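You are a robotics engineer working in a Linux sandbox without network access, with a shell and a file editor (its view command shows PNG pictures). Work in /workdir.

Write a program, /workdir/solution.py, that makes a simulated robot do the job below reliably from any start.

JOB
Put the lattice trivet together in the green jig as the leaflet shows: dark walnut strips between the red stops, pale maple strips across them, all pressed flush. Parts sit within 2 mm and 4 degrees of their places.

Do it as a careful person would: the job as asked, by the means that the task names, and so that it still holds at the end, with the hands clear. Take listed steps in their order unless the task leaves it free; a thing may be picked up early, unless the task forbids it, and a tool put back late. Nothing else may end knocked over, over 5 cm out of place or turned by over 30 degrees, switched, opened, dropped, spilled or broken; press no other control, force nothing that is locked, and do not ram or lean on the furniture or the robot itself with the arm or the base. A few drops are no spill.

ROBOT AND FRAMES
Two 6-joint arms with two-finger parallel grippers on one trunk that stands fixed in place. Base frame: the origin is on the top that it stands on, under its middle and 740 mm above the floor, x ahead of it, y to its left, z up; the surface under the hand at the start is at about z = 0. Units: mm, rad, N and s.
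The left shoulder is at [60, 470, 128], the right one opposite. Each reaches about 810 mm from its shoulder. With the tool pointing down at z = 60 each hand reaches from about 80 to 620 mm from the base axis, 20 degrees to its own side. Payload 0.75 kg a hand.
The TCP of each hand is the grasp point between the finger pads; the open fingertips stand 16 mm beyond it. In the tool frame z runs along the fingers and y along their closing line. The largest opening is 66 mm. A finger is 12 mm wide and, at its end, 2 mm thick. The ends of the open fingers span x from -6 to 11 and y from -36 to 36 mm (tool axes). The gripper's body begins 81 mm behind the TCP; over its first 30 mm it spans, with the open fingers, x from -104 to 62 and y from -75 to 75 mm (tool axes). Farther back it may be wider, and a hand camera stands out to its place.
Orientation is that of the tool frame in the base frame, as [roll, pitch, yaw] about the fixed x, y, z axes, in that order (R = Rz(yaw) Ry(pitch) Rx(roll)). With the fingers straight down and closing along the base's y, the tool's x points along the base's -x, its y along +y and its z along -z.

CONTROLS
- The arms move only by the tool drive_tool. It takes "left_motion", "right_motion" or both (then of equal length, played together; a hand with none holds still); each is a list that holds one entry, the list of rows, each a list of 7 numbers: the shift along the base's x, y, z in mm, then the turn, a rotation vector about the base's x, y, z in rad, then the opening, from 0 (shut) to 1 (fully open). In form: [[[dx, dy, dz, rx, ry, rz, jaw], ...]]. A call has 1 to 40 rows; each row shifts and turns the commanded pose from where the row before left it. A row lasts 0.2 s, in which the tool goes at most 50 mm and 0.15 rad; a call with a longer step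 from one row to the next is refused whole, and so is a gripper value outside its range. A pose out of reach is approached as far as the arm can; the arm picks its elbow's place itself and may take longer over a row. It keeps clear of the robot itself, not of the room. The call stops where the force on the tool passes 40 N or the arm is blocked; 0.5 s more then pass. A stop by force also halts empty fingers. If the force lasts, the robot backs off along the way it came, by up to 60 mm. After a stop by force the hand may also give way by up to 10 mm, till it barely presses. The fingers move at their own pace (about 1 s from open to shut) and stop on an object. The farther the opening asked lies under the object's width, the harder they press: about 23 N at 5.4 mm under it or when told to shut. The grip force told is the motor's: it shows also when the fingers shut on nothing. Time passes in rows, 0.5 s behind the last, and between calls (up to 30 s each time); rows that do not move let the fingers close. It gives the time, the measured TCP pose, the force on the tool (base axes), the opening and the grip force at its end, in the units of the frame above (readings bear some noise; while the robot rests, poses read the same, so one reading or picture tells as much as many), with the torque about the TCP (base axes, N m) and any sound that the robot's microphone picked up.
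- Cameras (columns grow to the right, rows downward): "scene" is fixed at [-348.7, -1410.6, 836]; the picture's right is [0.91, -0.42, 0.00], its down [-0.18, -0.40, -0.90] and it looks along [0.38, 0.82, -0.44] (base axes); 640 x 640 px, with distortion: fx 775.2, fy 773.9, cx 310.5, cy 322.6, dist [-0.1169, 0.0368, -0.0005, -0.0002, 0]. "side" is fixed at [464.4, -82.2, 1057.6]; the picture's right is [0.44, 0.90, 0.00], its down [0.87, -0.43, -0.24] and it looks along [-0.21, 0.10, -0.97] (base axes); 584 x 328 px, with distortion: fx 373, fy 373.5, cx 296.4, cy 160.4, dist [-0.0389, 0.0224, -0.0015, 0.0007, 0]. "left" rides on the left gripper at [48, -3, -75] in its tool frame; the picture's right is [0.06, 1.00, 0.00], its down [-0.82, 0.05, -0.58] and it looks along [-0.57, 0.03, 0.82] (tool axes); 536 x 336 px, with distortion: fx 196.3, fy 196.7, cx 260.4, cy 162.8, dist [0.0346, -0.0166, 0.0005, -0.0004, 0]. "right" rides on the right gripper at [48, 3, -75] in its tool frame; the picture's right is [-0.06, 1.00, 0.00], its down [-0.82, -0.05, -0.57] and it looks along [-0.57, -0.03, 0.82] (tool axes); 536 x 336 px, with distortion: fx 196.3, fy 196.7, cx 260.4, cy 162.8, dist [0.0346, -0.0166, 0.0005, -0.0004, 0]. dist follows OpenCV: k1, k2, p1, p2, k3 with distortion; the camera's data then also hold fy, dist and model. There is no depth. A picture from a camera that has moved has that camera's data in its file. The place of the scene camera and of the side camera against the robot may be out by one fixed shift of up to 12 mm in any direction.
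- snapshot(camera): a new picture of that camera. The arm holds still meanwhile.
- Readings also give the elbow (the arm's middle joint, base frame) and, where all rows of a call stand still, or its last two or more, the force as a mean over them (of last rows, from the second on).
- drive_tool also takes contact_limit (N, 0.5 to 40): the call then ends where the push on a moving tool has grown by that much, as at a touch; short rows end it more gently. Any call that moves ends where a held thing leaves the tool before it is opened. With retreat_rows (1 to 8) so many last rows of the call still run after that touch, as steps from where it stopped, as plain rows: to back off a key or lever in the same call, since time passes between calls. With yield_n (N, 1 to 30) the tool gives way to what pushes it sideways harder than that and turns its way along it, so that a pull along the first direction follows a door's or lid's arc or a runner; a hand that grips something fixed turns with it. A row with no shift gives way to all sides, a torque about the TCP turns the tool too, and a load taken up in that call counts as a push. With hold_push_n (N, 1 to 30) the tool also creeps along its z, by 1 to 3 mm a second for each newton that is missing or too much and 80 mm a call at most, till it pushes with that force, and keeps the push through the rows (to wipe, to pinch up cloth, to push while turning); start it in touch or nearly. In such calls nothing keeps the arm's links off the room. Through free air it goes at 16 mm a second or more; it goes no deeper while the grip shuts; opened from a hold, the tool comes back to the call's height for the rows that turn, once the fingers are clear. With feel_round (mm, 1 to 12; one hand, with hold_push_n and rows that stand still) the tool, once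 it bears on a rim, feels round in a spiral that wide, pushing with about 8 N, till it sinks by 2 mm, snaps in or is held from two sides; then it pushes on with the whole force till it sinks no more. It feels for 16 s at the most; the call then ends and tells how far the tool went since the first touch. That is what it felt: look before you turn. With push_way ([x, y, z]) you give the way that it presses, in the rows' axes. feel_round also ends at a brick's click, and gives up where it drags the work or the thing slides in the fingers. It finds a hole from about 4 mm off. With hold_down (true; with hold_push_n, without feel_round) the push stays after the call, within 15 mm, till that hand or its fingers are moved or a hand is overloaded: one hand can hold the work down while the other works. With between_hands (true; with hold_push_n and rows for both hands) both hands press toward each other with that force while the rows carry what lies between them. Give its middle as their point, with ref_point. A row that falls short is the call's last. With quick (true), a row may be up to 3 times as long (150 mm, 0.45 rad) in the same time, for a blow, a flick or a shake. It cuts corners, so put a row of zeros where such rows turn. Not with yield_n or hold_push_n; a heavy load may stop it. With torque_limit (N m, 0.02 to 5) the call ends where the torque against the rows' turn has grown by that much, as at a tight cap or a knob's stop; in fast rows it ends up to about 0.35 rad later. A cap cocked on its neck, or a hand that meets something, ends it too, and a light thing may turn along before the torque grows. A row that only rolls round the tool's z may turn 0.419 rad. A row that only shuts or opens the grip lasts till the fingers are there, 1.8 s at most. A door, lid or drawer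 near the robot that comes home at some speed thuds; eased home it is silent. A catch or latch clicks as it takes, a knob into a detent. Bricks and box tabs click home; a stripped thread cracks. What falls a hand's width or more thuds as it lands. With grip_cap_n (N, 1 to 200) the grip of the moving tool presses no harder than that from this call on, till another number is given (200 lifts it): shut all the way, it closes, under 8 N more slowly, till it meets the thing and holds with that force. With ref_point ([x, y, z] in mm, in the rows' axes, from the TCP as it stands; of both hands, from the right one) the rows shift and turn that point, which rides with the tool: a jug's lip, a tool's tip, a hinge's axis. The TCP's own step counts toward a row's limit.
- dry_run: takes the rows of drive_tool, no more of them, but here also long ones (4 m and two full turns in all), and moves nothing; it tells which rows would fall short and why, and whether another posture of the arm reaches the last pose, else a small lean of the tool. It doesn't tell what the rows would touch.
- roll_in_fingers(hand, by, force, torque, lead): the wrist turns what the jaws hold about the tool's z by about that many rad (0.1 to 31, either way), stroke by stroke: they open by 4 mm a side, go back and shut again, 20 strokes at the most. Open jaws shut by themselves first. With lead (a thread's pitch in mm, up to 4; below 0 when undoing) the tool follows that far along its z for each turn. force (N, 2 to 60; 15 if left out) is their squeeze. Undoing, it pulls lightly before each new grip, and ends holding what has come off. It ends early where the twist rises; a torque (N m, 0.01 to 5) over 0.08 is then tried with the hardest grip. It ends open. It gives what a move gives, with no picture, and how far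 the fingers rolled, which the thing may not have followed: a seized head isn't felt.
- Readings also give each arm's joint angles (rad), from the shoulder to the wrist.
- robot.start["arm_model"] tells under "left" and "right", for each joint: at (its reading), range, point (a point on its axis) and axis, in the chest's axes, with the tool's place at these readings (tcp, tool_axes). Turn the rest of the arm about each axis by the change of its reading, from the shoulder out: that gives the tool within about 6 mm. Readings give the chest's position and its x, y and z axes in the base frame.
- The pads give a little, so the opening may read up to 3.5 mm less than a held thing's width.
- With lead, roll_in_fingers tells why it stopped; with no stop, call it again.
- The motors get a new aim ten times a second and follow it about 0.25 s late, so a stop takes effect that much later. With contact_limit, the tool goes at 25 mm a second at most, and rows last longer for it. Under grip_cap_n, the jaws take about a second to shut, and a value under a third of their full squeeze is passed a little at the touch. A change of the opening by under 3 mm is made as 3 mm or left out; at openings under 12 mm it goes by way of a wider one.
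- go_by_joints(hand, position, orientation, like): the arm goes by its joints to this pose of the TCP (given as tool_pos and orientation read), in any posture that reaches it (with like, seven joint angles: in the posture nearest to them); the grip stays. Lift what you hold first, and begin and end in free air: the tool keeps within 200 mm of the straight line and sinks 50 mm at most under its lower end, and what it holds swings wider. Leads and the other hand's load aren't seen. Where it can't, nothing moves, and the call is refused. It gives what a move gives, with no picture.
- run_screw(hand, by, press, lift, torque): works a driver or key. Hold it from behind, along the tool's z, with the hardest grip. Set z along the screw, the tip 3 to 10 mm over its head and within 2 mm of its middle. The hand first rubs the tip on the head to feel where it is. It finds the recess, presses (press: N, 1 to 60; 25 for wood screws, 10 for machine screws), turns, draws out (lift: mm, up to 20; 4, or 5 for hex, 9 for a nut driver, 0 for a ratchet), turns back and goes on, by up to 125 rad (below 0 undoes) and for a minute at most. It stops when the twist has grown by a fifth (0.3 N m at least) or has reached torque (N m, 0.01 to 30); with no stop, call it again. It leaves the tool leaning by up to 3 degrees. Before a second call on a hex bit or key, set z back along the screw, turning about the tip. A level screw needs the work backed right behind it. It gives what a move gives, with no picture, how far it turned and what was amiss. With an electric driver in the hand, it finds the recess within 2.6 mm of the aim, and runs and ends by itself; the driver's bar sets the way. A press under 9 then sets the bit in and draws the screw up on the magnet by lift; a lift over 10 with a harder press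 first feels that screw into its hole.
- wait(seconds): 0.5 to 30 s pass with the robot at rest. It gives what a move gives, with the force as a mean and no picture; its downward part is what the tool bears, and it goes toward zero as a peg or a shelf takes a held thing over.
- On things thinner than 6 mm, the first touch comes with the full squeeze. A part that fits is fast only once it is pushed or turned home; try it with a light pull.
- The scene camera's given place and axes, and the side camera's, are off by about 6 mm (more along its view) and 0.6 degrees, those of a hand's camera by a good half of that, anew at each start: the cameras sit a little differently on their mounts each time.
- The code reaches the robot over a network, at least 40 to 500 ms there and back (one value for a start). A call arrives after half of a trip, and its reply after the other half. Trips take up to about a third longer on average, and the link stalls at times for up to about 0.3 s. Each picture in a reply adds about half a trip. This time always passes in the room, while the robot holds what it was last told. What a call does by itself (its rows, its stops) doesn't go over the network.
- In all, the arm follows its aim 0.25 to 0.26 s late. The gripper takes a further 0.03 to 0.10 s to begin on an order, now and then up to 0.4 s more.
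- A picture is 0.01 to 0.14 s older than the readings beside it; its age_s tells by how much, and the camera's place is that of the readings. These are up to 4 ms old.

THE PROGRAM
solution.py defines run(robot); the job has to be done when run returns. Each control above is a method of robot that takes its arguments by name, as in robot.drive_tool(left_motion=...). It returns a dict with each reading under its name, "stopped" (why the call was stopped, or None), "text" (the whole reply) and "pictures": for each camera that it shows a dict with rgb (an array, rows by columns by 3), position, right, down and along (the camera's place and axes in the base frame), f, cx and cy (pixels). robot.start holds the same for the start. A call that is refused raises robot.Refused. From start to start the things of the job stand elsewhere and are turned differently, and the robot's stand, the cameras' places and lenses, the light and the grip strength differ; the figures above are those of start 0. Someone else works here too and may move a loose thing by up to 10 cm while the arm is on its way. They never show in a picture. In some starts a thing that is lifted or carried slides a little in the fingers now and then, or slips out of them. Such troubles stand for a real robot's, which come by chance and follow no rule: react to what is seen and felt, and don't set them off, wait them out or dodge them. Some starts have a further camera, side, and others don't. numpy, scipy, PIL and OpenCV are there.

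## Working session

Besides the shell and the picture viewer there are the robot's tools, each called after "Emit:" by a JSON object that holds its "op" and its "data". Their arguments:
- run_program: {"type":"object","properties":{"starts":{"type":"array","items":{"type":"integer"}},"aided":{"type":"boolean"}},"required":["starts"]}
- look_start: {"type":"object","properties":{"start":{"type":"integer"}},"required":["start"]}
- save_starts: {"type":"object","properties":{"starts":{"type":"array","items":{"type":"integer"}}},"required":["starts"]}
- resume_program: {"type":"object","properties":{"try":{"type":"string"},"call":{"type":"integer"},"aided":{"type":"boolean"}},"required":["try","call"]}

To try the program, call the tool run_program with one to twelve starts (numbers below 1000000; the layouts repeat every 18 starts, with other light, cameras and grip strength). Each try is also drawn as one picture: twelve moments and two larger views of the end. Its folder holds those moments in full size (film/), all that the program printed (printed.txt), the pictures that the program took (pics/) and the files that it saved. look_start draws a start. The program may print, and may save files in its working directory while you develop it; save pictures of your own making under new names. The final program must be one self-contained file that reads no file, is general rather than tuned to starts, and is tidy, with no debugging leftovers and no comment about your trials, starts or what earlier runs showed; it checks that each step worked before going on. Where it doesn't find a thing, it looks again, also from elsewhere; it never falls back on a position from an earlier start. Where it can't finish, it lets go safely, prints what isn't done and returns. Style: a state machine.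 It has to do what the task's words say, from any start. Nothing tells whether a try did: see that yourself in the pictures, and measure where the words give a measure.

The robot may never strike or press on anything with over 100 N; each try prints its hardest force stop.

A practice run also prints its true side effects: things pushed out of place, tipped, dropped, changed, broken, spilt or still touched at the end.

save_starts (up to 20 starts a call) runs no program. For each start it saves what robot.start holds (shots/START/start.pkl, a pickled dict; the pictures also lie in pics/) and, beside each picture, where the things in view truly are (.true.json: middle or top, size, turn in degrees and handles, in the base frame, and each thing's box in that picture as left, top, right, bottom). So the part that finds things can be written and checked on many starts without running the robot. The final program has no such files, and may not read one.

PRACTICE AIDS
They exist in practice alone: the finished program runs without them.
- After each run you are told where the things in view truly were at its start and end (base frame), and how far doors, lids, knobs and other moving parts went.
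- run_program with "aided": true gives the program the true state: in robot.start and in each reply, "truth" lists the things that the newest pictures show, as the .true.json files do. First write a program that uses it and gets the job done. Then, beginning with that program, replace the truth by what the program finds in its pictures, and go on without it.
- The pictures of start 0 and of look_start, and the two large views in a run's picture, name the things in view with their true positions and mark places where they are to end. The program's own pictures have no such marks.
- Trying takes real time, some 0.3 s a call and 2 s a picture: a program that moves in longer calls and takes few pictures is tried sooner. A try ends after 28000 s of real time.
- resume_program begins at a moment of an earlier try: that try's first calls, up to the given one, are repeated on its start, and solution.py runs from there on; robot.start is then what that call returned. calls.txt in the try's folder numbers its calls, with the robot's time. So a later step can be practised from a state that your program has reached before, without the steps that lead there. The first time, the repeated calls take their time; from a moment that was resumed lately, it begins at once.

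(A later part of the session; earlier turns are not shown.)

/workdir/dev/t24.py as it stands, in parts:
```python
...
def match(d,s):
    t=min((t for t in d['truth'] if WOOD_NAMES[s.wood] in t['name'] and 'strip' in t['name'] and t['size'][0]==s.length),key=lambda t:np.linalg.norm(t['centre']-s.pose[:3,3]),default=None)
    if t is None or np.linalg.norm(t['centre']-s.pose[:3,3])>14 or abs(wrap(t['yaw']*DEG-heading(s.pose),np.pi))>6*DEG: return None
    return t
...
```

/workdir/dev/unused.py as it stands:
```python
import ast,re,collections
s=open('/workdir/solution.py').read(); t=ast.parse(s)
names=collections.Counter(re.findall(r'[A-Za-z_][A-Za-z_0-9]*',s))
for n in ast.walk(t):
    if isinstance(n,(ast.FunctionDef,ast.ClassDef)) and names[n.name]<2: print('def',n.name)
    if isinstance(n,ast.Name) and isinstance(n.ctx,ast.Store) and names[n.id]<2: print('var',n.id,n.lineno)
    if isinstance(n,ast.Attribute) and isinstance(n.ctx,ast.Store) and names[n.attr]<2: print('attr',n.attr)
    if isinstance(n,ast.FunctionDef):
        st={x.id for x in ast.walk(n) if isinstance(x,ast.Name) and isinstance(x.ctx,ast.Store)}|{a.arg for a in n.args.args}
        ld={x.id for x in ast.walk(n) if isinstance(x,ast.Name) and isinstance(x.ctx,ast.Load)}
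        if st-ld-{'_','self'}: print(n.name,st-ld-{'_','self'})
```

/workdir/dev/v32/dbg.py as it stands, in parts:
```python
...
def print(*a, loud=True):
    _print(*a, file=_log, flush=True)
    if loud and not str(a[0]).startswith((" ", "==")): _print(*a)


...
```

Emit:
{"op": "run_program", "data": {"starts": [306,304,43,51,308,45], "aided": true}}

```text
start 306: the program ran to its end; ended at 645 s after 456 calls; force stops 0; side effects: none; picture: runs/037_start306/film.png
truly, at the start (base frame, mm): long walnut strip middle [330.0, 139.0, 9.0], turned 0.0 degrees; long walnut strip middle [330.0, 232.0, 9.0], turned 5.0 degrees; long walnut strip middle [351.0, 292.0, 9.0], turned -1.0 degrees; short walnut strip middle [324.0, 174.0, 9.0], turned -3.0 degrees; short walnut strip middle [354.0, 354.0, 9.0], turned -9.0 degrees; long maple strip middle [328.0, -174.0, 9.0], turned 1.0 degrees; long maple strip middle [368.0, -265.0, 9.0], turned 5.0 degrees; long maple strip middle [314.0, -329.0, 9.0], turned 2.0 degrees; short maple strip middle [250.0, -223.0, 9.0], turned -180.0 degrees; short maple strip middle [253.0, -429.0, 9.0], turned 129.0 degrees; leaflet middle [616.0, 21.0, 133.0], turned -86.0 degrees; buffing cloth middle [390.0, 515.0, 21.0], its own corners [[401.0, 512.0, 1.0], [413.0, 589.0, 1.0], [316.0, 529.0, 1.0], [355.0, 395.0, 10.0]], 19% lying open
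truly, at the end (base frame, mm): long walnut strip middle [413.0, -19.0, 21.0], turned -90.0 degrees; long walnut strip middle [329.0, -19.0, 21.0], turned -90.0 degrees; long walnut strip middle [371.0, -19.0, 21.0], turned -90.0 degrees; short walnut strip middle [286.0, -20.0, 21.0], turned -90.0 degrees; short walnut strip middle [455.0, -20.0, 21.0], turned -90.0 degrees; long maple strip middle [371.0, -62.0, 21.0], turned 0.0 degrees; long maple strip middle [371.0, -20.0, 21.0], turned 0.0 degrees; long maple strip middle [371.0, 22.0, 21.0], turned 0.0 degrees; short maple strip middle [371.0, -104.0, 21.0], turned -180.0 degrees; short maple strip middle [370.0, 65.0, 21.0], turned 0.0 degrees; buffing cloth middle [390.0, 515.0, 21.0], its own corners [[401.0, 512.0, 1.0], [413.0, 589.0, 1.0], [316.0, 529.0, 1.0], [355.0, 395.0, 10.0]], 19% lying open; tread board middle [246.0, -736.0, 9.0], turned 0.0 degrees
All ten strips lie flush in their places.

start 304: the program ran to its end; ended at 791 s after 544 calls; force stops 0; side effects: none; picture: runs/037_start304/film.png
truly, at the start (base frame, mm): long walnut strip middle [317.0, 37.0, 9.0], turned 8.0 degrees; long walnut strip middle [380.0, 133.0, 9.0], turned 3.0 degrees; long walnut strip middle [355.0, 185.0, 9.0], turned -3.0 degrees; short walnut strip middle [292.0, 87.0, 9.0], turned 2.0 degrees; short walnut strip middle [284.0, 255.0, 9.0], turned 15.0 degrees; long maple strip middle [348.0, -288.0, 9.0], turned 1.0 degrees; long maple strip middle [475.0, -381.0, 9.0], turned 2.0 degrees; long maple strip middle [348.0, -434.0, 9.0], turned 11.0 degrees; short maple strip middle [303.0, -336.0, 9.0], turned -2.0 degrees; short maple strip middle [486.0, -545.0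, 9.0], turned 7.0 degrees; leaflet middle [623.0, -54.0, 133.0], turned -92.0 degrees; buffing cloth middle [390.0, 415.0, 21.0], its own corners [[401.0, 412.0, 1.0], [413.0, 489.0, 1.0], [316.0, 429.0, 1.0], [355.0, 295.0, 10.0]], 19% lying open
truly, at the end (base frame, mm): long walnut strip middle [329.0, -120.0, 21.0], turned 90.0 degrees; long walnut strip middle [371.0, -120.0, 21.0], turned -90.0 degrees; long walnut strip middle [413.0, -120.0, 21.0], turned -90.0 degrees; short walnut strip middle [287.0, -120.0, 21.0], turned -90.0 degrees; short walnut strip middle [455.0, -120.0, 21.0], turned -90.0 degrees; long maple strip middle [371.0, -162.0, 21.0], turned 0.0 degrees; long maple strip middle [371.0, -78.0, 21.0], turned 0.0 degrees; long maple strip middle [371.0, -120.0, 21.0], turned 0.0 degrees; short maple strip middle [371.0, -204.0, 21.0], turned 0.0 degrees; short maple strip middle [370.0, -36.0, 21.0], turned 0.0 degrees; buffing cloth middle [390.0, 415.0, 21.0], its own corners [[401.0, 412.0, 1.0], [413.0, 489.0, 1.0], [316.0, 429.0, 1.0], [355.0, 295.0, 10.0]], 19% lying open; tread board middle [246.0, -836.0, 9.0], turned 0.0 degrees
The strip has shifted in the fingers.
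All ten strips lie flush in their places.

start 43: the program ran to its end; ended at 1077 s after 659 calls; force stops 0; side effects: none; picture: runs/037_start43/film.png
truly, at the start (base frame, mm): long walnut strip middle [358.0, 200.0, 9.0], turned -4.0 degrees; long walnut strip middle [321.0, 298.0, 9.0], turned -1.0 degrees; long walnut strip middle [360.0, 341.0, 9.0], turned 2.0 degrees; short walnut strip middle [322.0, 261.0, 9.0], turned -1.0 degrees; short walnut strip middle [278.0, 398.0, 9.0], turned -17.0 degrees; long maple strip middle [330.0, -136.0, 9.0], turned 3.0 degrees; long maple strip middle [371.0, -235.0, 9.0], turned 2.0 degrees; long maple strip middle [359.0, -271.0, 9.0], turned 0.0 degrees; short maple strip middle [284.0, -185.0, 9.0], turned 4.0 degrees; short maple strip middle [385.0, -364.0, 9.0], turned -120.0 degrees; leaflet middle [630.0, 20.0, 133.0], turned -89.0 degrees; buffing cloth middle [390.0, 565.0, 21.0], its own corners [[401.0, 562.0, 1.0], [413.0, 639.0, 1.0], [317.0, 579.0, 1.0], [355.0, 445.0, 10.0]], 19% lying open
truly, at the end (base frame, mm): long walnut strip middle [413.0, 30.0, 21.0], turned -90.0 degrees; long walnut strip middle [329.0, 30.0, 21.0], turned -90.0 degrees; long walnut strip middle [371.0, 30.0, 21.0], turned -90.0 degrees; short walnut strip middle [287.0, 30.0, 21.0], turned -90.0 degrees; short walnut strip middle [455.0, 30.0, 21.0], turned -90.0 degrees; long maple strip middle [371.0, -12.0, 21.0], turned 0.0 degrees; long maple strip middle [371.0, 30.0, 21.0], turned 0.0 degrees; long maple strip middle [371.0, 72.0, 21.0], turned 180.0 degrees; short maple strip middle [370.0, -54.0, 21.0], turned 0.0 degrees; short maple strip middle [370.0, 115.0, 21.0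], turned 0.0 degrees; buffing cloth middle [390.0, 565.0, 21.0], its own corners [[401.0, 562.0, 1.0], [413.0, 639.0, 1.0], [317.0, 579.0, 1.0], [355.0, 445.0, 10.0]], 19% lying open; tread board middle [246.0, -686.0, 9.0], turned -1.0 degrees; leg board middle [301.0, -855.0, 60.0], turned -92.0 degrees
The long walnut strip in row -1 is not in its place.
The strip no longer lies as it did.
The strip has shifted in the fingers.
The strip has shifted in the fingers.
CARRY: stopped in row 1 (left hand): the held thing left the tool; the commanded pose is now the measured one
All ten strips lie flush in their places.

start 51: the program ran to its end; ended at 653 s after 438 calls; force stops 0; side effects: none; picture: runs/037_start51/film.png
truly, at the start (base frame, mm): long walnut strip middle [189.0, 81.0, 9.0], turned 5.0 degrees; long walnut strip middle [234.0, 191.0, 9.0], turned 0.0 degrees; long walnut strip middle [219.0, 229.0, 9.0], turned 2.0 degrees; short walnut strip middle [278.0, 126.0, 9.0], turned 2.0 degrees; short walnut strip middle [300.0, 295.0, 9.0], turned 32.0 degrees; long maple strip middle [206.0, -222.0, 9.0], turned -2.0 degrees; long maple strip middle [175.0, -317.0, 9.0], turned -2.0 degrees; long maple strip middle [260.0, -355.0, 9.0], turned 0.0 degrees; short maple strip middle [326.0, -268.0, 9.0], turned 7.0 degrees; short maple strip middle [246.0, -446.0, 9.0], turned -114.0 degrees; leaflet middle [530.0, -94.0, 133.0], turned -90.0 degrees; buffing cloth middle [290.0, 465.0, 21.0], its own corners [[301.0, 462.0, 1.0], [313.0, 539.0, 1.0], [216.0, 479.0, 1.0], [255.0, 345.0, 10.0]], 19% lying open
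truly, at the end (base frame, mm): long walnut strip middle [313.0, -70.0, 21.0], turned -90.0 degrees; long walnut strip middle [229.0, -70.0, 21.0], turned -90.0 degrees; long walnut strip middle [271.0, -70.0, 21.0], turned -90.0 degrees; short walnut strip middle [187.0, -70.0, 21.0], turned -90.0 degrees; short walnut strip middle [355.0, -70.0, 21.0], turned -90.0 degrees; long maple strip middle [271.0, -112.0, 21.0], turned 0.0 degrees; long maple strip middle [271.0, -28.0, 21.0], turned 180.0 degrees; long maple strip middle [271.0, -70.0, 21.0], turned 0.0 degrees; short maple strip middle [271.0, -154.0, 21.0], turned 0.0 degrees; short maple strip middle [270.0, 14.0, 21.0], turned -180.0 degrees; buffing cloth middle [290.0, 465.0, 21.0], its own corners [[301.0, 462.0, 1.0], [313.0, 539.0, 1.0], [216.0, 479.0, 1.0], [255.0, 345.0, 10.0]], 19% lying open; tread board middle [146.0, -786.0, 9.0], turned 0.0 degrees; cork rubbing block middle [416.0, 810.0, 25.0], turned -70.0 degrees; leaflet middle [530.0, -94.0, 133.0], turned -90.0 degrees
All ten strips lie flush in their places.

start 308: the program ran to its end; ended at 769 s after 449 calls; force stops 0; side effects: none; picture: runs/037_start308/film.png
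truly, at the start (base frame, mm): long walnut strip middle [188.0, 138.0, 9.0], turned 10.0 degrees; long walnut strip middle [276.0, 240.0, 9.0], turned -5.0 degrees; long walnut strip middle [226.0, 282.0, 9.0], turned -1.0 degrees; short walnut strip middle [212.0, 198.0, 9.0], turned 1.0 degrees; short walnut strip middle [304.0, 324.0, 9.0], turned 11.0 degrees; long maple strip middle [143.0, -183.0, 9.0], turned -10.0 degrees; long maple strip middle [267.0, -279.0, 9.0], turned 0.0 degrees; long maple strip middle [208.0, -340.0, 9.0], turned 0.0 degrees; short maple strip middle [175.0, -237.0, 9.0], turned -6.0 degrees; short maple strip middle [340.0, -470.0, 9.0], turned -120.0 degrees; leaflet middle [517.0, 42.0, 133.0], turned -86.0 degrees; buffing cloth middle [290.0, 515.0, 21.0], its own corners [[301.0, 512.0, 1.0], [313.0, 589.0, 1.0], [217.0, 529.0, 1.0], [255.0, 395.0, 10.0]], 19% lying open
truly, at the end (base frame, mm): long walnut strip middle [313.0, -20.0, 21.0], turned -90.0 degrees; long walnut strip middle [271.0, -20.0, 21.0], turned -90.0 degrees; long walnut strip middle [229.0, -20.0, 21.0], turned -90.0 degrees; short walnut strip middle [187.0, -20.0, 21.0], turned -90.0 degrees; short walnut strip middle [355.0, -20.0, 21.0], turned -90.0 degrees; long maple strip middle [271.0, -20.0, 21.0], turned 0.0 degrees; long maple strip middle [271.0, -62.0, 21.0], turned 0.0 degrees; long maple strip middle [271.0, 22.0, 21.0], turned -180.0 degrees; short maple strip middle [271.0, -105.0, 21.0], turned 0.0 degrees; short maple strip middle [270.0, 64.0, 21.0], turned -180.0 degrees; buffing cloth middle [290.0, 515.0, 21.0], its own corners [[301.0, 512.0, 1.0], [313.0, 589.0, 1.0], [217.0, 529.0, 1.0], [255.0, 395.0, 10.0]], 19%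 lying open; tread board middle [146.0, -736.0, 9.0], turned -1.0 degrees
All ten strips lie flush in their places.

start 45: the program ran to its end; ended at 737 s after 491 calls; force stops 0; side effects: none; picture: runs/037_start45/film.png
truly, at the start (base frame, mm): long walnut strip middle [359.0, 95.0, 9.0], turned -7.0 degrees; long walnut strip middle [290.0, 196.0, 9.0], turned -3.0 degrees; long walnut strip middle [345.0, 243.0, 9.0], turned 0.0 degrees; short walnut strip middle [335.0, 145.0, 9.0], turned 2.0 degrees; short walnut strip middle [425.0, 294.0, 9.0], turned 16.0 degrees; long maple strip middle [271.0, -217.0, 9.0], turned 0.0 degrees; long maple strip middle [342.0, -317.0, 9.0], turned -3.0 degrees; long maple strip middle [257.0, -397.0, 9.0], turned -4.0 degrees; short maple strip middle [349.0, -274.0, 9.0], turned -1.0 degrees; short maple strip middle [354.0, -471.0, 9.0], turned -167.0 degrees; leaflet middle [580.0, -114.0, 133.0], turned -89.0 degrees; buffing cloth middle [340.0, 465.0, 21.0], its own corners [[351.0, 462.0, 1.0], [363.0, 539.0, 1.0], [266.0, 479.0, 1.0], [305.0, 345.0, 10.0]], 19% lying open
truly, at the end (base frame, mm): long walnut strip middle [363.0, -70.0, 21.0], turned -90.0 degrees; long walnut strip middle [279.0, -70.0, 21.0], turned -90.0 degrees; long walnut strip middle [321.0, -70.0, 21.0], turned -90.0 degrees; short walnut strip middle [237.0, -70.0, 21.0], turned -90.0 degrees; short walnut strip middle [405.0, -70.0, 21.0], turned -90.0 degrees; long maple strip middle [321.0, -112.0, 21.0], turned 0.0 degrees; long maple strip middle [321.0, -70.0, 21.0], turned 0.0 degrees; long maple strip middle [321.0, -28.0, 21.0], turned 0.0 degrees; short maple strip middle [321.0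, -154.0, 21.0], turned 0.0 degrees; short maple strip middle [321.0, 14.0, 21.0], turned 180.0 degrees; buffing cloth middle [340.0, 465.0, 21.0], its own corners [[351.0, 462.0, 1.0], [363.0, 539.0, 1.0], [266.0, 479.0, 1.0], [305.0, 345.0, 10.0]], 19% lying open; tread board middle [196.0, -786.0, 9.0], turned 0.0 degrees; cork rubbing block middle [466.0, 810.0, 25.0], turned -70.0 degrees
GRIP: the arm fell short of its aim
The strip has shifted in the fingers.
All ten strips lie flush in their places.
```

```bash
cd /workdir; grep -h "^   slid" runs/037_start*/log.txt | cut -c1-90; echo; grep -h "down 4" runs/037_start*/log.txt | wc -l;  n=$(grep -n "is not in its place" runs/037_start43/log.txt | head -1 | cut -d: -f1); sed -n "$((n-26)),$((n+14))p" runs/037_start43/log.txt | grep -v hover | cut -c1-190
```

```text
   slid 5 [7.9 0.6 1.2] F [-6.3 -5.   1.6]
   slid 5 [-8.7  0.3  3. ] F [ 6.6  4.6 -1.9]
   slid 5 [ 8.  -1.3  0.6] F [-6.4  7.7  0.2]
   slid 5 [-8.4  1.8  0.5] F [11.2 -9.3 -1.1]
   slid 5 [ 7.7 -1.2  0.8] F [-5.8  9.4 -0.7]
   slid 5 [-4.5  0.9  0.7] F [ 7.8 -7.3 -0.3]
   slid 9 [-8.   1.1  0.7] F [ 7.8 -8.1  0.5]
   slid 5 [ 9.  -1.1  1. ] F [-5.9  6.7  2.2]
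   slid 5 [-6.4  2.7  0.1] F [10.4 -5.5  0.1]
   slid 9 [-8.5  3.6  0.7] F [11.  -6.9 -0.7]
   slid 5 [ 8.3 -0.8  0.6] F [-3.8  5.6  0.2]
   slid 5 [-9.1  0.4  3.3] F [ 8.2  7.  -1.9]
   slid 5 [ 7.8 -1.8  1.6] F [-4.3  8.4  0.7]
   slid 5 [-3.9  1.6  1.3] F [ 7.7 -7.2  0.5]
   slid 9 [-7.2  1.9  1.3] F [ 8.  -8.   1.3]

39
   level 0 [ 0.5  0.1  1.7  0.5 -0.2  1.9] F [0.1 0.  3.5]
   pushed [ 0.4  0.1  0.4  0.4 -0.3  0.7] F [-2.2  2.7  6.9]
      look 22 left [(236, 0.96)] err [ 0.5  0.7  0.4  0.3  0.1 -0. ]
       held walnut 208.0 [333.5  29.3  22.4] -90.1 sup 0.83 148 roll 0 like 0.0 [0, 0] truth 208.0 [329.0, 30.0, 23.0] -90.0 tilt 1 [12.0, 34.0]
   inhand [-0.   0.  -1.1 -0.  -1.2 -0. ]
   down 3 [ 0.4 -0.2 -0.8  0.3 -0.7  3.5] F [-2.2  2.7  6.9]
== PRESS t=138.3 pic=22
      look 23 left [(375, 0.98), (63, 0.74)] err [ 0.7  0.5 -0.2  0.2  0.2 -0.1]
   over [ 0.5 -0.1 -0.4]
   pressed [ 0.4 -1.1  0.7] F [ 1.1 -0.1  7.4]
   pressed [ 0.2 -0.8  0.6] F [-1.8  2.6  8.5]
== CHECK t=151.2 pic=23
      look 24 left [(680, 0.98), (188, 0.74)] err [ 0.7  0.5 -0.1  0.2  0.2 -0. ]
       slot3-1 walnut 208.0 [333.8  29.8  19.4] 90.0 sup 0.93 188 roll -1 like 0.94 [1, 0] truth 208.0 [329.0, 30.0, 21.0] -90.0 tilt 0 [12.0, 30.0]
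   check long walnut strip in row -1 [ 0.2  0.2 -0.8  0.2  0.1 -2.5]
      look 25 left [(364, 0.99), (105, 0.91)] err [ 1.7  0.1  0.3  0.3 -0.1 -0. ]
       slot3-1 walnut 208.0 [333.5  29.5  19.5] 89.8 sup 0.91 106 roll 0 like 0.94 [0, 0] truth 208.0 [329.0, 30.0, 21.0] -90.0 tilt 0 [12.0, 30.0]
   check long walnut strip in row -1 [-0.1  0.8 -3.3 -0.2  0.1  0.4]
      look 26 left [(700, 0.99), (106, 0.87)] err [-0.  -0.7  0.8 -0.  -0.   0. ]
       slot3-1 walnut 208.0 [333.9  29.8  18.7] 90.2 sup 0.88 105 roll -1 like 0.94 [0, 0] truth 208.0 [329.0, 30.0, 21.0] -90.0 tilt 0 [12.0, 30.0]
   check long walnut strip in row -1 [ 0.2 -0.3 -4.2  0.1  0.4 -0.4]
      look 27 right [(640, 0.97), (188, 0.8)] err [-0.1 -0.3  0.4 -0.1  0.1 -0. ]
       slot3-1 walnut 208.0 [334.   29.2  20.2] 89.8 sup 0.94 189 roll -2 like 0.77 [0, 0] truth 208.0 [329.0, 30.0, 21.0] -90.0 tilt 0 [12.0, 30.0]
   check long walnut strip in row -1 [-0.4  0.2 -2.4 -0.4 -0.4  0.9]
The long walnut strip in row -1 is not in its place.
== PLAN t=178.9 pic=27
== PRESS t=178.9 pic=27
      look 28 right [(278, 0.97), (75, 0.79)] err [ 0.3 -0.1  0.2 -0.1  0.3  0. ]
   over [-1.1  1.2  3.5]
   pressed [-2.8 -2.7  3. ] F [2.6 4.1 0.7]
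   pressed [-3.8 -4.3  1.6] F [3.1 2.7 3.3]
      look 29 left [(292, 0.97), (94, 0.84)] err [ 0.1  0.1  0.1 -0.3  0.1  0. ]
   over [ 3.6 -1.   2.4]
   over [ 0.2  0.6 -1. ]
   pressed [ 0.3  0.2 -1.3] F [ 2.1 -2.1  7.8]
   pressed [ 0.3  0.2 -1.4] F [ 0.7 -0.8 10.4]
== CHECK t=213.4 pic=29
      look 30 left [(694, 0.99), (106, 0.91)] err [-0.1 -0.7  0.6 -0.1 -0.   0. ]
       slot3-1 walnut 208.0 [333.9  29.3  18.7] 90.1 sup 0.9 108 roll -1 like 0.95 [0, 0] truth 208.0 [329.0, 30.0, 21.0] -90.0 tilt 0 [12.0, 30.0]
```

```bash
cd /workdir; n=$(grep -n "fell short" runs/037_start45/log.txt | head -1 | cut -d: -f1); sed -n "$((n-12)),$((n+16))p" runs/037_start45/log.txt | grep -v hover | cut -c1-220; grep -n "" runs/037_start45/calls.txt | sed -n 1,3p | cut -c1-200
```

```text
      look 61 right [(277, 0.97), (83, 0.81), (34, 0.94), (48, 0.91), (40, 0.76), (49, 0.98), (59, 0.99), (108, 1.0)] err [-0.6 -0.   1.  -0.2  0.2 -0. ]
       slot4+0 maple 208.0 [327.5 -71.5  20.5] 0.8 sup 1.0 108 roll 0 like 0.9 [1, 1] truth 208.0 [320.0, -70.0, 21.0] 0.0 tilt 0 [12.0, 30.0]
   check long maple strip in row +0 [ 0. -0. -1.  0. -0. -0.]
== PLAN t=454.8 pic=61
   move right 5.5 long maple strip in row +1 [ 267.7 -398.3    5.3] -3.4 [326.8 -29.4  21. ] 0.8 [-60.    0.   13.5] roll 0 way [[-64.0, -326.0], [0.0, -136.0], [0.0, 42.0]]
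== GRIP t=454.8 pic=61
      look 62 right [(95, 0.97), (24, 0.92), (32, 0.9)] err [ 3.4 -0.4  0.5  0.   0.1 -0.3]
       grip maple 208.0 [ 264.3 -397.8    9.9] -3.7 sup 1.0 127 roll 0 like 0.86 [0, 1] truth 208.0 [257.0, -397.0, 9.0] -4.0 tilt 0 [0.0, 18.0]
   grip [ 264.3 -397.8    9.9] [-64.8 -48.6 -79.1  -0.8   0.8   0. ]
      look 63 right [] err [0. 0. 0. 0. 0. 0.]
       grip maple 208.0 [ 262.8 -397.6    7. ] -3.4 sup 1.0 176 roll 0 like 0.84 [1, 1] truth 208.0 [257.0, -397.0, 9.0] -4.0 tilt 0 [0.0, 18.0]
   grip [ 262.8 -397.6    7. ] [  0.8  -1.3 -27.7  -0.3   0.8   0.1]
GRIP: the arm fell short of its aim
== RECOVER t=463.9 pic=63
   RECOVER right 28.1 [ 202.1 -394.3   30.1] [-0.3  1.6  3.5]
== PLAN t=466.4 pic=63
== CHECK t=466.4 pic=63
      look 64 right [(265, 0.97), (72, 0.77), (35, 0.97), (46, 0.86), (40, 0.9), (34, 0.98), (108, 1.0), (58, 1.0)] err [ 0.4 -0.1  0.6 -0.2  0.3 -0. ]
       slot4-1 maple 208.0 [ 328.2 -113.5   20.2] 0.8 sup 1.0 106 roll 0 like 0.94 [1, 1] truth 208.0 [320.0, -112.0, 21.0] 0.0 tilt 0 [12.0, 30.0]
   check long maple strip in row -1 [ 0.1 -0.1 -1.4  0.1 -0.1 -0.2]
       slot4+0 maple 208.0 [327.4 -71.5  21.1] 0.9 sup 1.0 58 roll 0 like 0.96 [1, 1] truth 208.0 [320.0, -70.0, 21.0] 0.0 tilt 0 [12.0, 30.0]
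   check long maple strip in row +0 [-0.1 -0.2  0.3 -0.1  0.1 -0.1]
== PLAN t=470.7 pic=64
== SURVEY t=470.7 pic=64
      look 65 right [(144, 0.99), (39, 0.84), (46, 0.84), (34, 1.0)] err [ 4.1 -2.  -0.6  0.   0.1 -0.1]
       slot4+1 maple 208.0 [326.8 -29.4  21. ] 0.8 sup 0.0 0 roll 0 like 0.0 [0, 0] truth 208.0 [320.0, -70.0, 21.0] 0.0 tilt 0 [12.0, 30.0]
       slot4+1 maple 208.0 [326.8 -29.4  21. ] 0.8 sup 0.0 0 roll 0 like 0.0 [0, 0] truth 208.0 [320.0, -70.0, 21.0] 0.0 tilt 0 [12.0, 30.0]
       spot maple 208.0 [ 267.4 -398.8    5.9] -3.6 sup 1.0 176 roll -1 like 0.94 [1, 1] truth 208.0 [257.0, -397.0, 9.0] -4.0 tilt 0 [0.0, 18.0]
== PLAN t=474.7 pic=65
1:1 2.4 s go_by_joints
2:2 4.7 s go_by_joints
3:3 5.0 s dry_run
```

```bash
cd /workdir; cat > dev/t54.py <<'E'
import glob,re,collections,numpy as np
rows=[]
for f in sorted(glob.glob('runs/0[23]*/log.txt')):
    n=int(f.split('/')[1][:3])
    if n<26: continue
    lines=open(f).read().split('\n')
    for i,l in enumerate(lines):
        m=re.match(r'\s+check (\w+) (\w+) strip in row (\S+) \[(.*?)\]',l)
        if not m: continue
        v=np.array([float(x) for x in m[4].split()]).reshape(2,3)
        t=re.search(r'truth (\S+) (\[.*?\]) (\S+) tilt (\S+) (\[.*?\])',lines[i-1])
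        if not t or t[4]=='None': continue
        x,y,z=eval(t[2]); row=int(m[3]); top=eval(t[5])[1]
        if m[2]=='walnut': x-=42*row
        else: y-=42*row
        dx=min((x-c for c in (271,321,371)),key=abs); dy=min((y-c for c in (-170,-120,-70,-20,30)),key=abs)
        yaw=abs((float(t[3])+45)%90-45)
        good=abs(dx)<=1 and abs(dy)<=1 and top<=30 and yaw<=1
        rows.append((good,m[2],v,dx,dy,top,f[5:17],l))
for lo in (2.4,3.2,4,5):
  for hi in (2.0,2.4):
    acc=lambda v:(abs(v[:,:2])<(1.5,1.4)).all() and (v[:,2]<hi).all() and (v[:,2]>-lo).all()
    g=[r for r in rows if r[0]]; b=[r for r in rows if not r[0]]
    print(lo,hi,'good accepted',sum(acc(r[2]) for r in g),'of',len(g),'bad accepted',sum(acc(r[2]) for r in b),'of',len(b))
lo,hi=4,2.4
for r in rows:
    if not r[0] and acc(r[2]): print(r[1],r[2].ravel(),r[3:7],r[7][9:40])
E
python dev/t54.py
```

```text
2.4 2.0 good accepted 1626 of 1786 bad accepted 22 of 114
2.4 2.4 good accepted 1628 of 1786 bad accepted 23 of 114
3.2 2.0 good accepted 1702 of 1786 bad accepted 25 of 114
3.2 2.4 good accepted 1705 of 1786 bad accepted 26 of 114
4 2.0 good accepted 1749 of 1786 bad accepted 27 of 114
4 2.4 good accepted 1752 of 1786 bad accepted 28 of 114
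5 2.0 good accepted 1764 of 1786 bad accepted 29 of 114
5 2.4 good accepted 1769 of 1786 bad accepted 30 of 114
walnut [ 0.1 -0.6  0.6  0.1 -1.2  1.2] (2.0, 0.0, 30.0, '026_start46/') short walnut strip in row +2 [ 
walnut [-0.1  0.1 -3.3 -0.1 -0.1 -2.5] (2.0, 0.0, 30.0, '026_start46/') short walnut strip in row +2 [-
walnut [ 0.  -1.1  0.4  0.  -0.8  0.4] (2.0, 0.0, 30.0, '026_start46/') short walnut strip in row +2 [ 
walnut [-0.1 -0.4 -2.4 -0.1 -0.1 -2.4] (3.0, 0.0, 30.0, '026_start46/') short walnut strip in row +2 [-
walnut [-0.1  1.2 -0.6 -0.1  1.2 -0.9] (-2.0, 0.0, 30.0, '026_start49/') short walnut strip in row -2 [-
walnut [ 0.   1.3 -0.2  0.   1.3 -0.4] (-2.0, 0.0, 30.0, '026_start49/') short walnut strip in row -2 [ 
walnut [-0.3  1.1 -0.8 -0.3  1.2 -1. ] (-2.0, 0.0, 30.0, '026_start49/') short walnut strip in row -2 [-
walnut [ 0.   1.1 -0.3  0.   1.2 -1.7] (-2.0, 0.0, 30.0, '026_start51/') short walnut strip in row -2 [ 
walnut [-0.3 -0.9  0.3 -0.3 -0.9 -0.3] (2.0, 0.0, 30.0, '026_start51/') short walnut strip in row +2 [-
walnut [-0.1  0.8  0.2 -0.1  1.1  0. ] (-2.0, 0.0, 30.0, '026_start51/') short walnut strip in row -2 [-
walnut [-0.2 -0.9 -0.2 -0.2 -0.8 -0.1] (2.0, 0.0, 30.0, '027_start105') short walnut strip in row +2 [-
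walnut [-0.  -0.1 -2.8 -0.  -0.1 -3.3] (-2.0, 0.0, 30.0, '027_start108') short walnut strip in row -2 [-
walnut [-0.2  0.7 -0.7 -0.2  0.9  0.1] (-2.0, 0.0, 30.0, '027_start108') short walnut strip in row -2 [-
walnut [-0.1  1.1 -0.6 -0.2  1.   0.4] (-2.0, 0.0, 30.0, '027_start108') short walnut strip in row -2 [-
walnut [ 0.  -0.8  0.8  0.  -0.5  1.1] (2.0, 0.0, 30.0, '027_start108') short walnut strip in row +2 [ 
walnut [-0.2 -1.1  0.5 -0.2 -0.9 -0.3] (2.0, 0.0, 30.0, '027_start117') short walnut strip in row +2 [-
maple [ 0.   1.3 -1.1  0.   1.3 -1.6] (0.0, 5.0, 37.0, '028_start205') long maple strip in row +0 [ 0.
maple [ 0.  -0.2 -0.5 -0.   0.2 -0.1] (0.0, 4.0, 37.0, '028_start205') long maple strip in row +0 [ 0.
maple [ 0.  -0.2 -0.7  0.   0.3 -0.1] (0.0, 4.0, 37.0, '028_start205') long maple strip in row +0 [ 0.
walnut [-0.6  1.3 -1.  -0.6  1.   0.8] (0.0, 0.0, 33.0, '028_start209') long walnut strip in row +0 [-0
walnut [-0.1  0.4  2.3 -0.2  0.5 -0.8] (0.0, 0.0, 33.0, '028_start209') long walnut strip in row +0 [-0
walnut [-0.4 -0.3 -2.5 -0.4 -0.5 -2.7] (5.0, 0.0, 30.0, '034_start304') short walnut strip in row +2 [-
walnut [ 0.2 -0.3  0.6  0.2 -0.7  0.6] (2.0, 0.0, 30.0, '034_start307') short walnut strip in row +2 [ 
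walnut [ 0.4 -0.4  0.4  0.3 -1.  -0.3] (2.0, 0.0, 30.0, '035_start306') short walnut strip in row +2 [ 
walnut [ 0.1 -0.4  0.9  0.1 -0.8  0.7] (2.0, 0.0, 30.0, '035_start51/') short walnut strip in row +2 [ 
walnut [ 0.1 -1.3  1.   0.1 -1.   1. ] (3.0, 0.0, 30.0, '035_start51/') short walnut strip in row +2 [ 
walnut [-0.1  0.2 -2.9 -0.1  0.2 -2.6] (3.0, 0.0, 30.0, '035_start51/') short walnut strip in row +2 [-
walnut [ 0.3 -0.6  1.3  0.3 -1.1 -0.2] (2.0, 0.0, 30.0, '036_start306') short walnut strip in row +2 [ 
```

```bash
cd /workdir && cat dev/build.sh && dev/build.sh final && awk 'length>120' solution.py | wc -l && python dev/unused.py; grep -n "DBG\|dbg" solution.py; wc solution.py; ls dev
```

```text
#!/bin/bash
cd /workdir/dev
if [ "$1" = final ]; then cat p1.py p2.py p3.py p4.py p5.py | grep -v '#DBG' > ../solution.py
else cat p1.py p2.py p3.py p4.py p5.py dbg.py > ../solution.py; fi
python -m py_compile ../solution.py && wc -l ../solution.py
1851 ../solution.py
0
def __str__
def survey
def shove
def seat
def recover
def give_up
def finish
 1851 11657 92514 solution.py
an1.py
askew.pkl
build.sh
cal0.py
cal1.py
cases.pkl
crop.py
dbg.py
ed.py
fallen_cases.pkl
fing.pkl
fing.py
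jigobs.pkl
kin.py
lf.sh
lg.sh
old
old21
old28
p1.py
p2.py
p3.py
p4.py
p5.py
probe1.py
probe2.py
probe3.py
sh.py
t1.py
t10.py
t11.py
t12.py
t13.py
t2.py
t20.py
t21.py
t22.py
t23.py
t24.py
t25.py
t26.py
t27.py
t28.py
t29.py
t3.py
t30.py
t31.py
t32.py
t33.py
t34.py
t35.py
t36.py
t37.py
t38.py
t39.py
t4.py
t40.py
t41.py
t42.py
t43.py
t44.py
t45.py
t46.py
t47.py
t48.py
t49.py
t5.py
t50.py
t51.py
t52.py
t53.py
t54.py
t6.py
t7.py
t8.py
t9.py
tips.sh
tr.py
unused.py
util.py
v32
zoom.py
```

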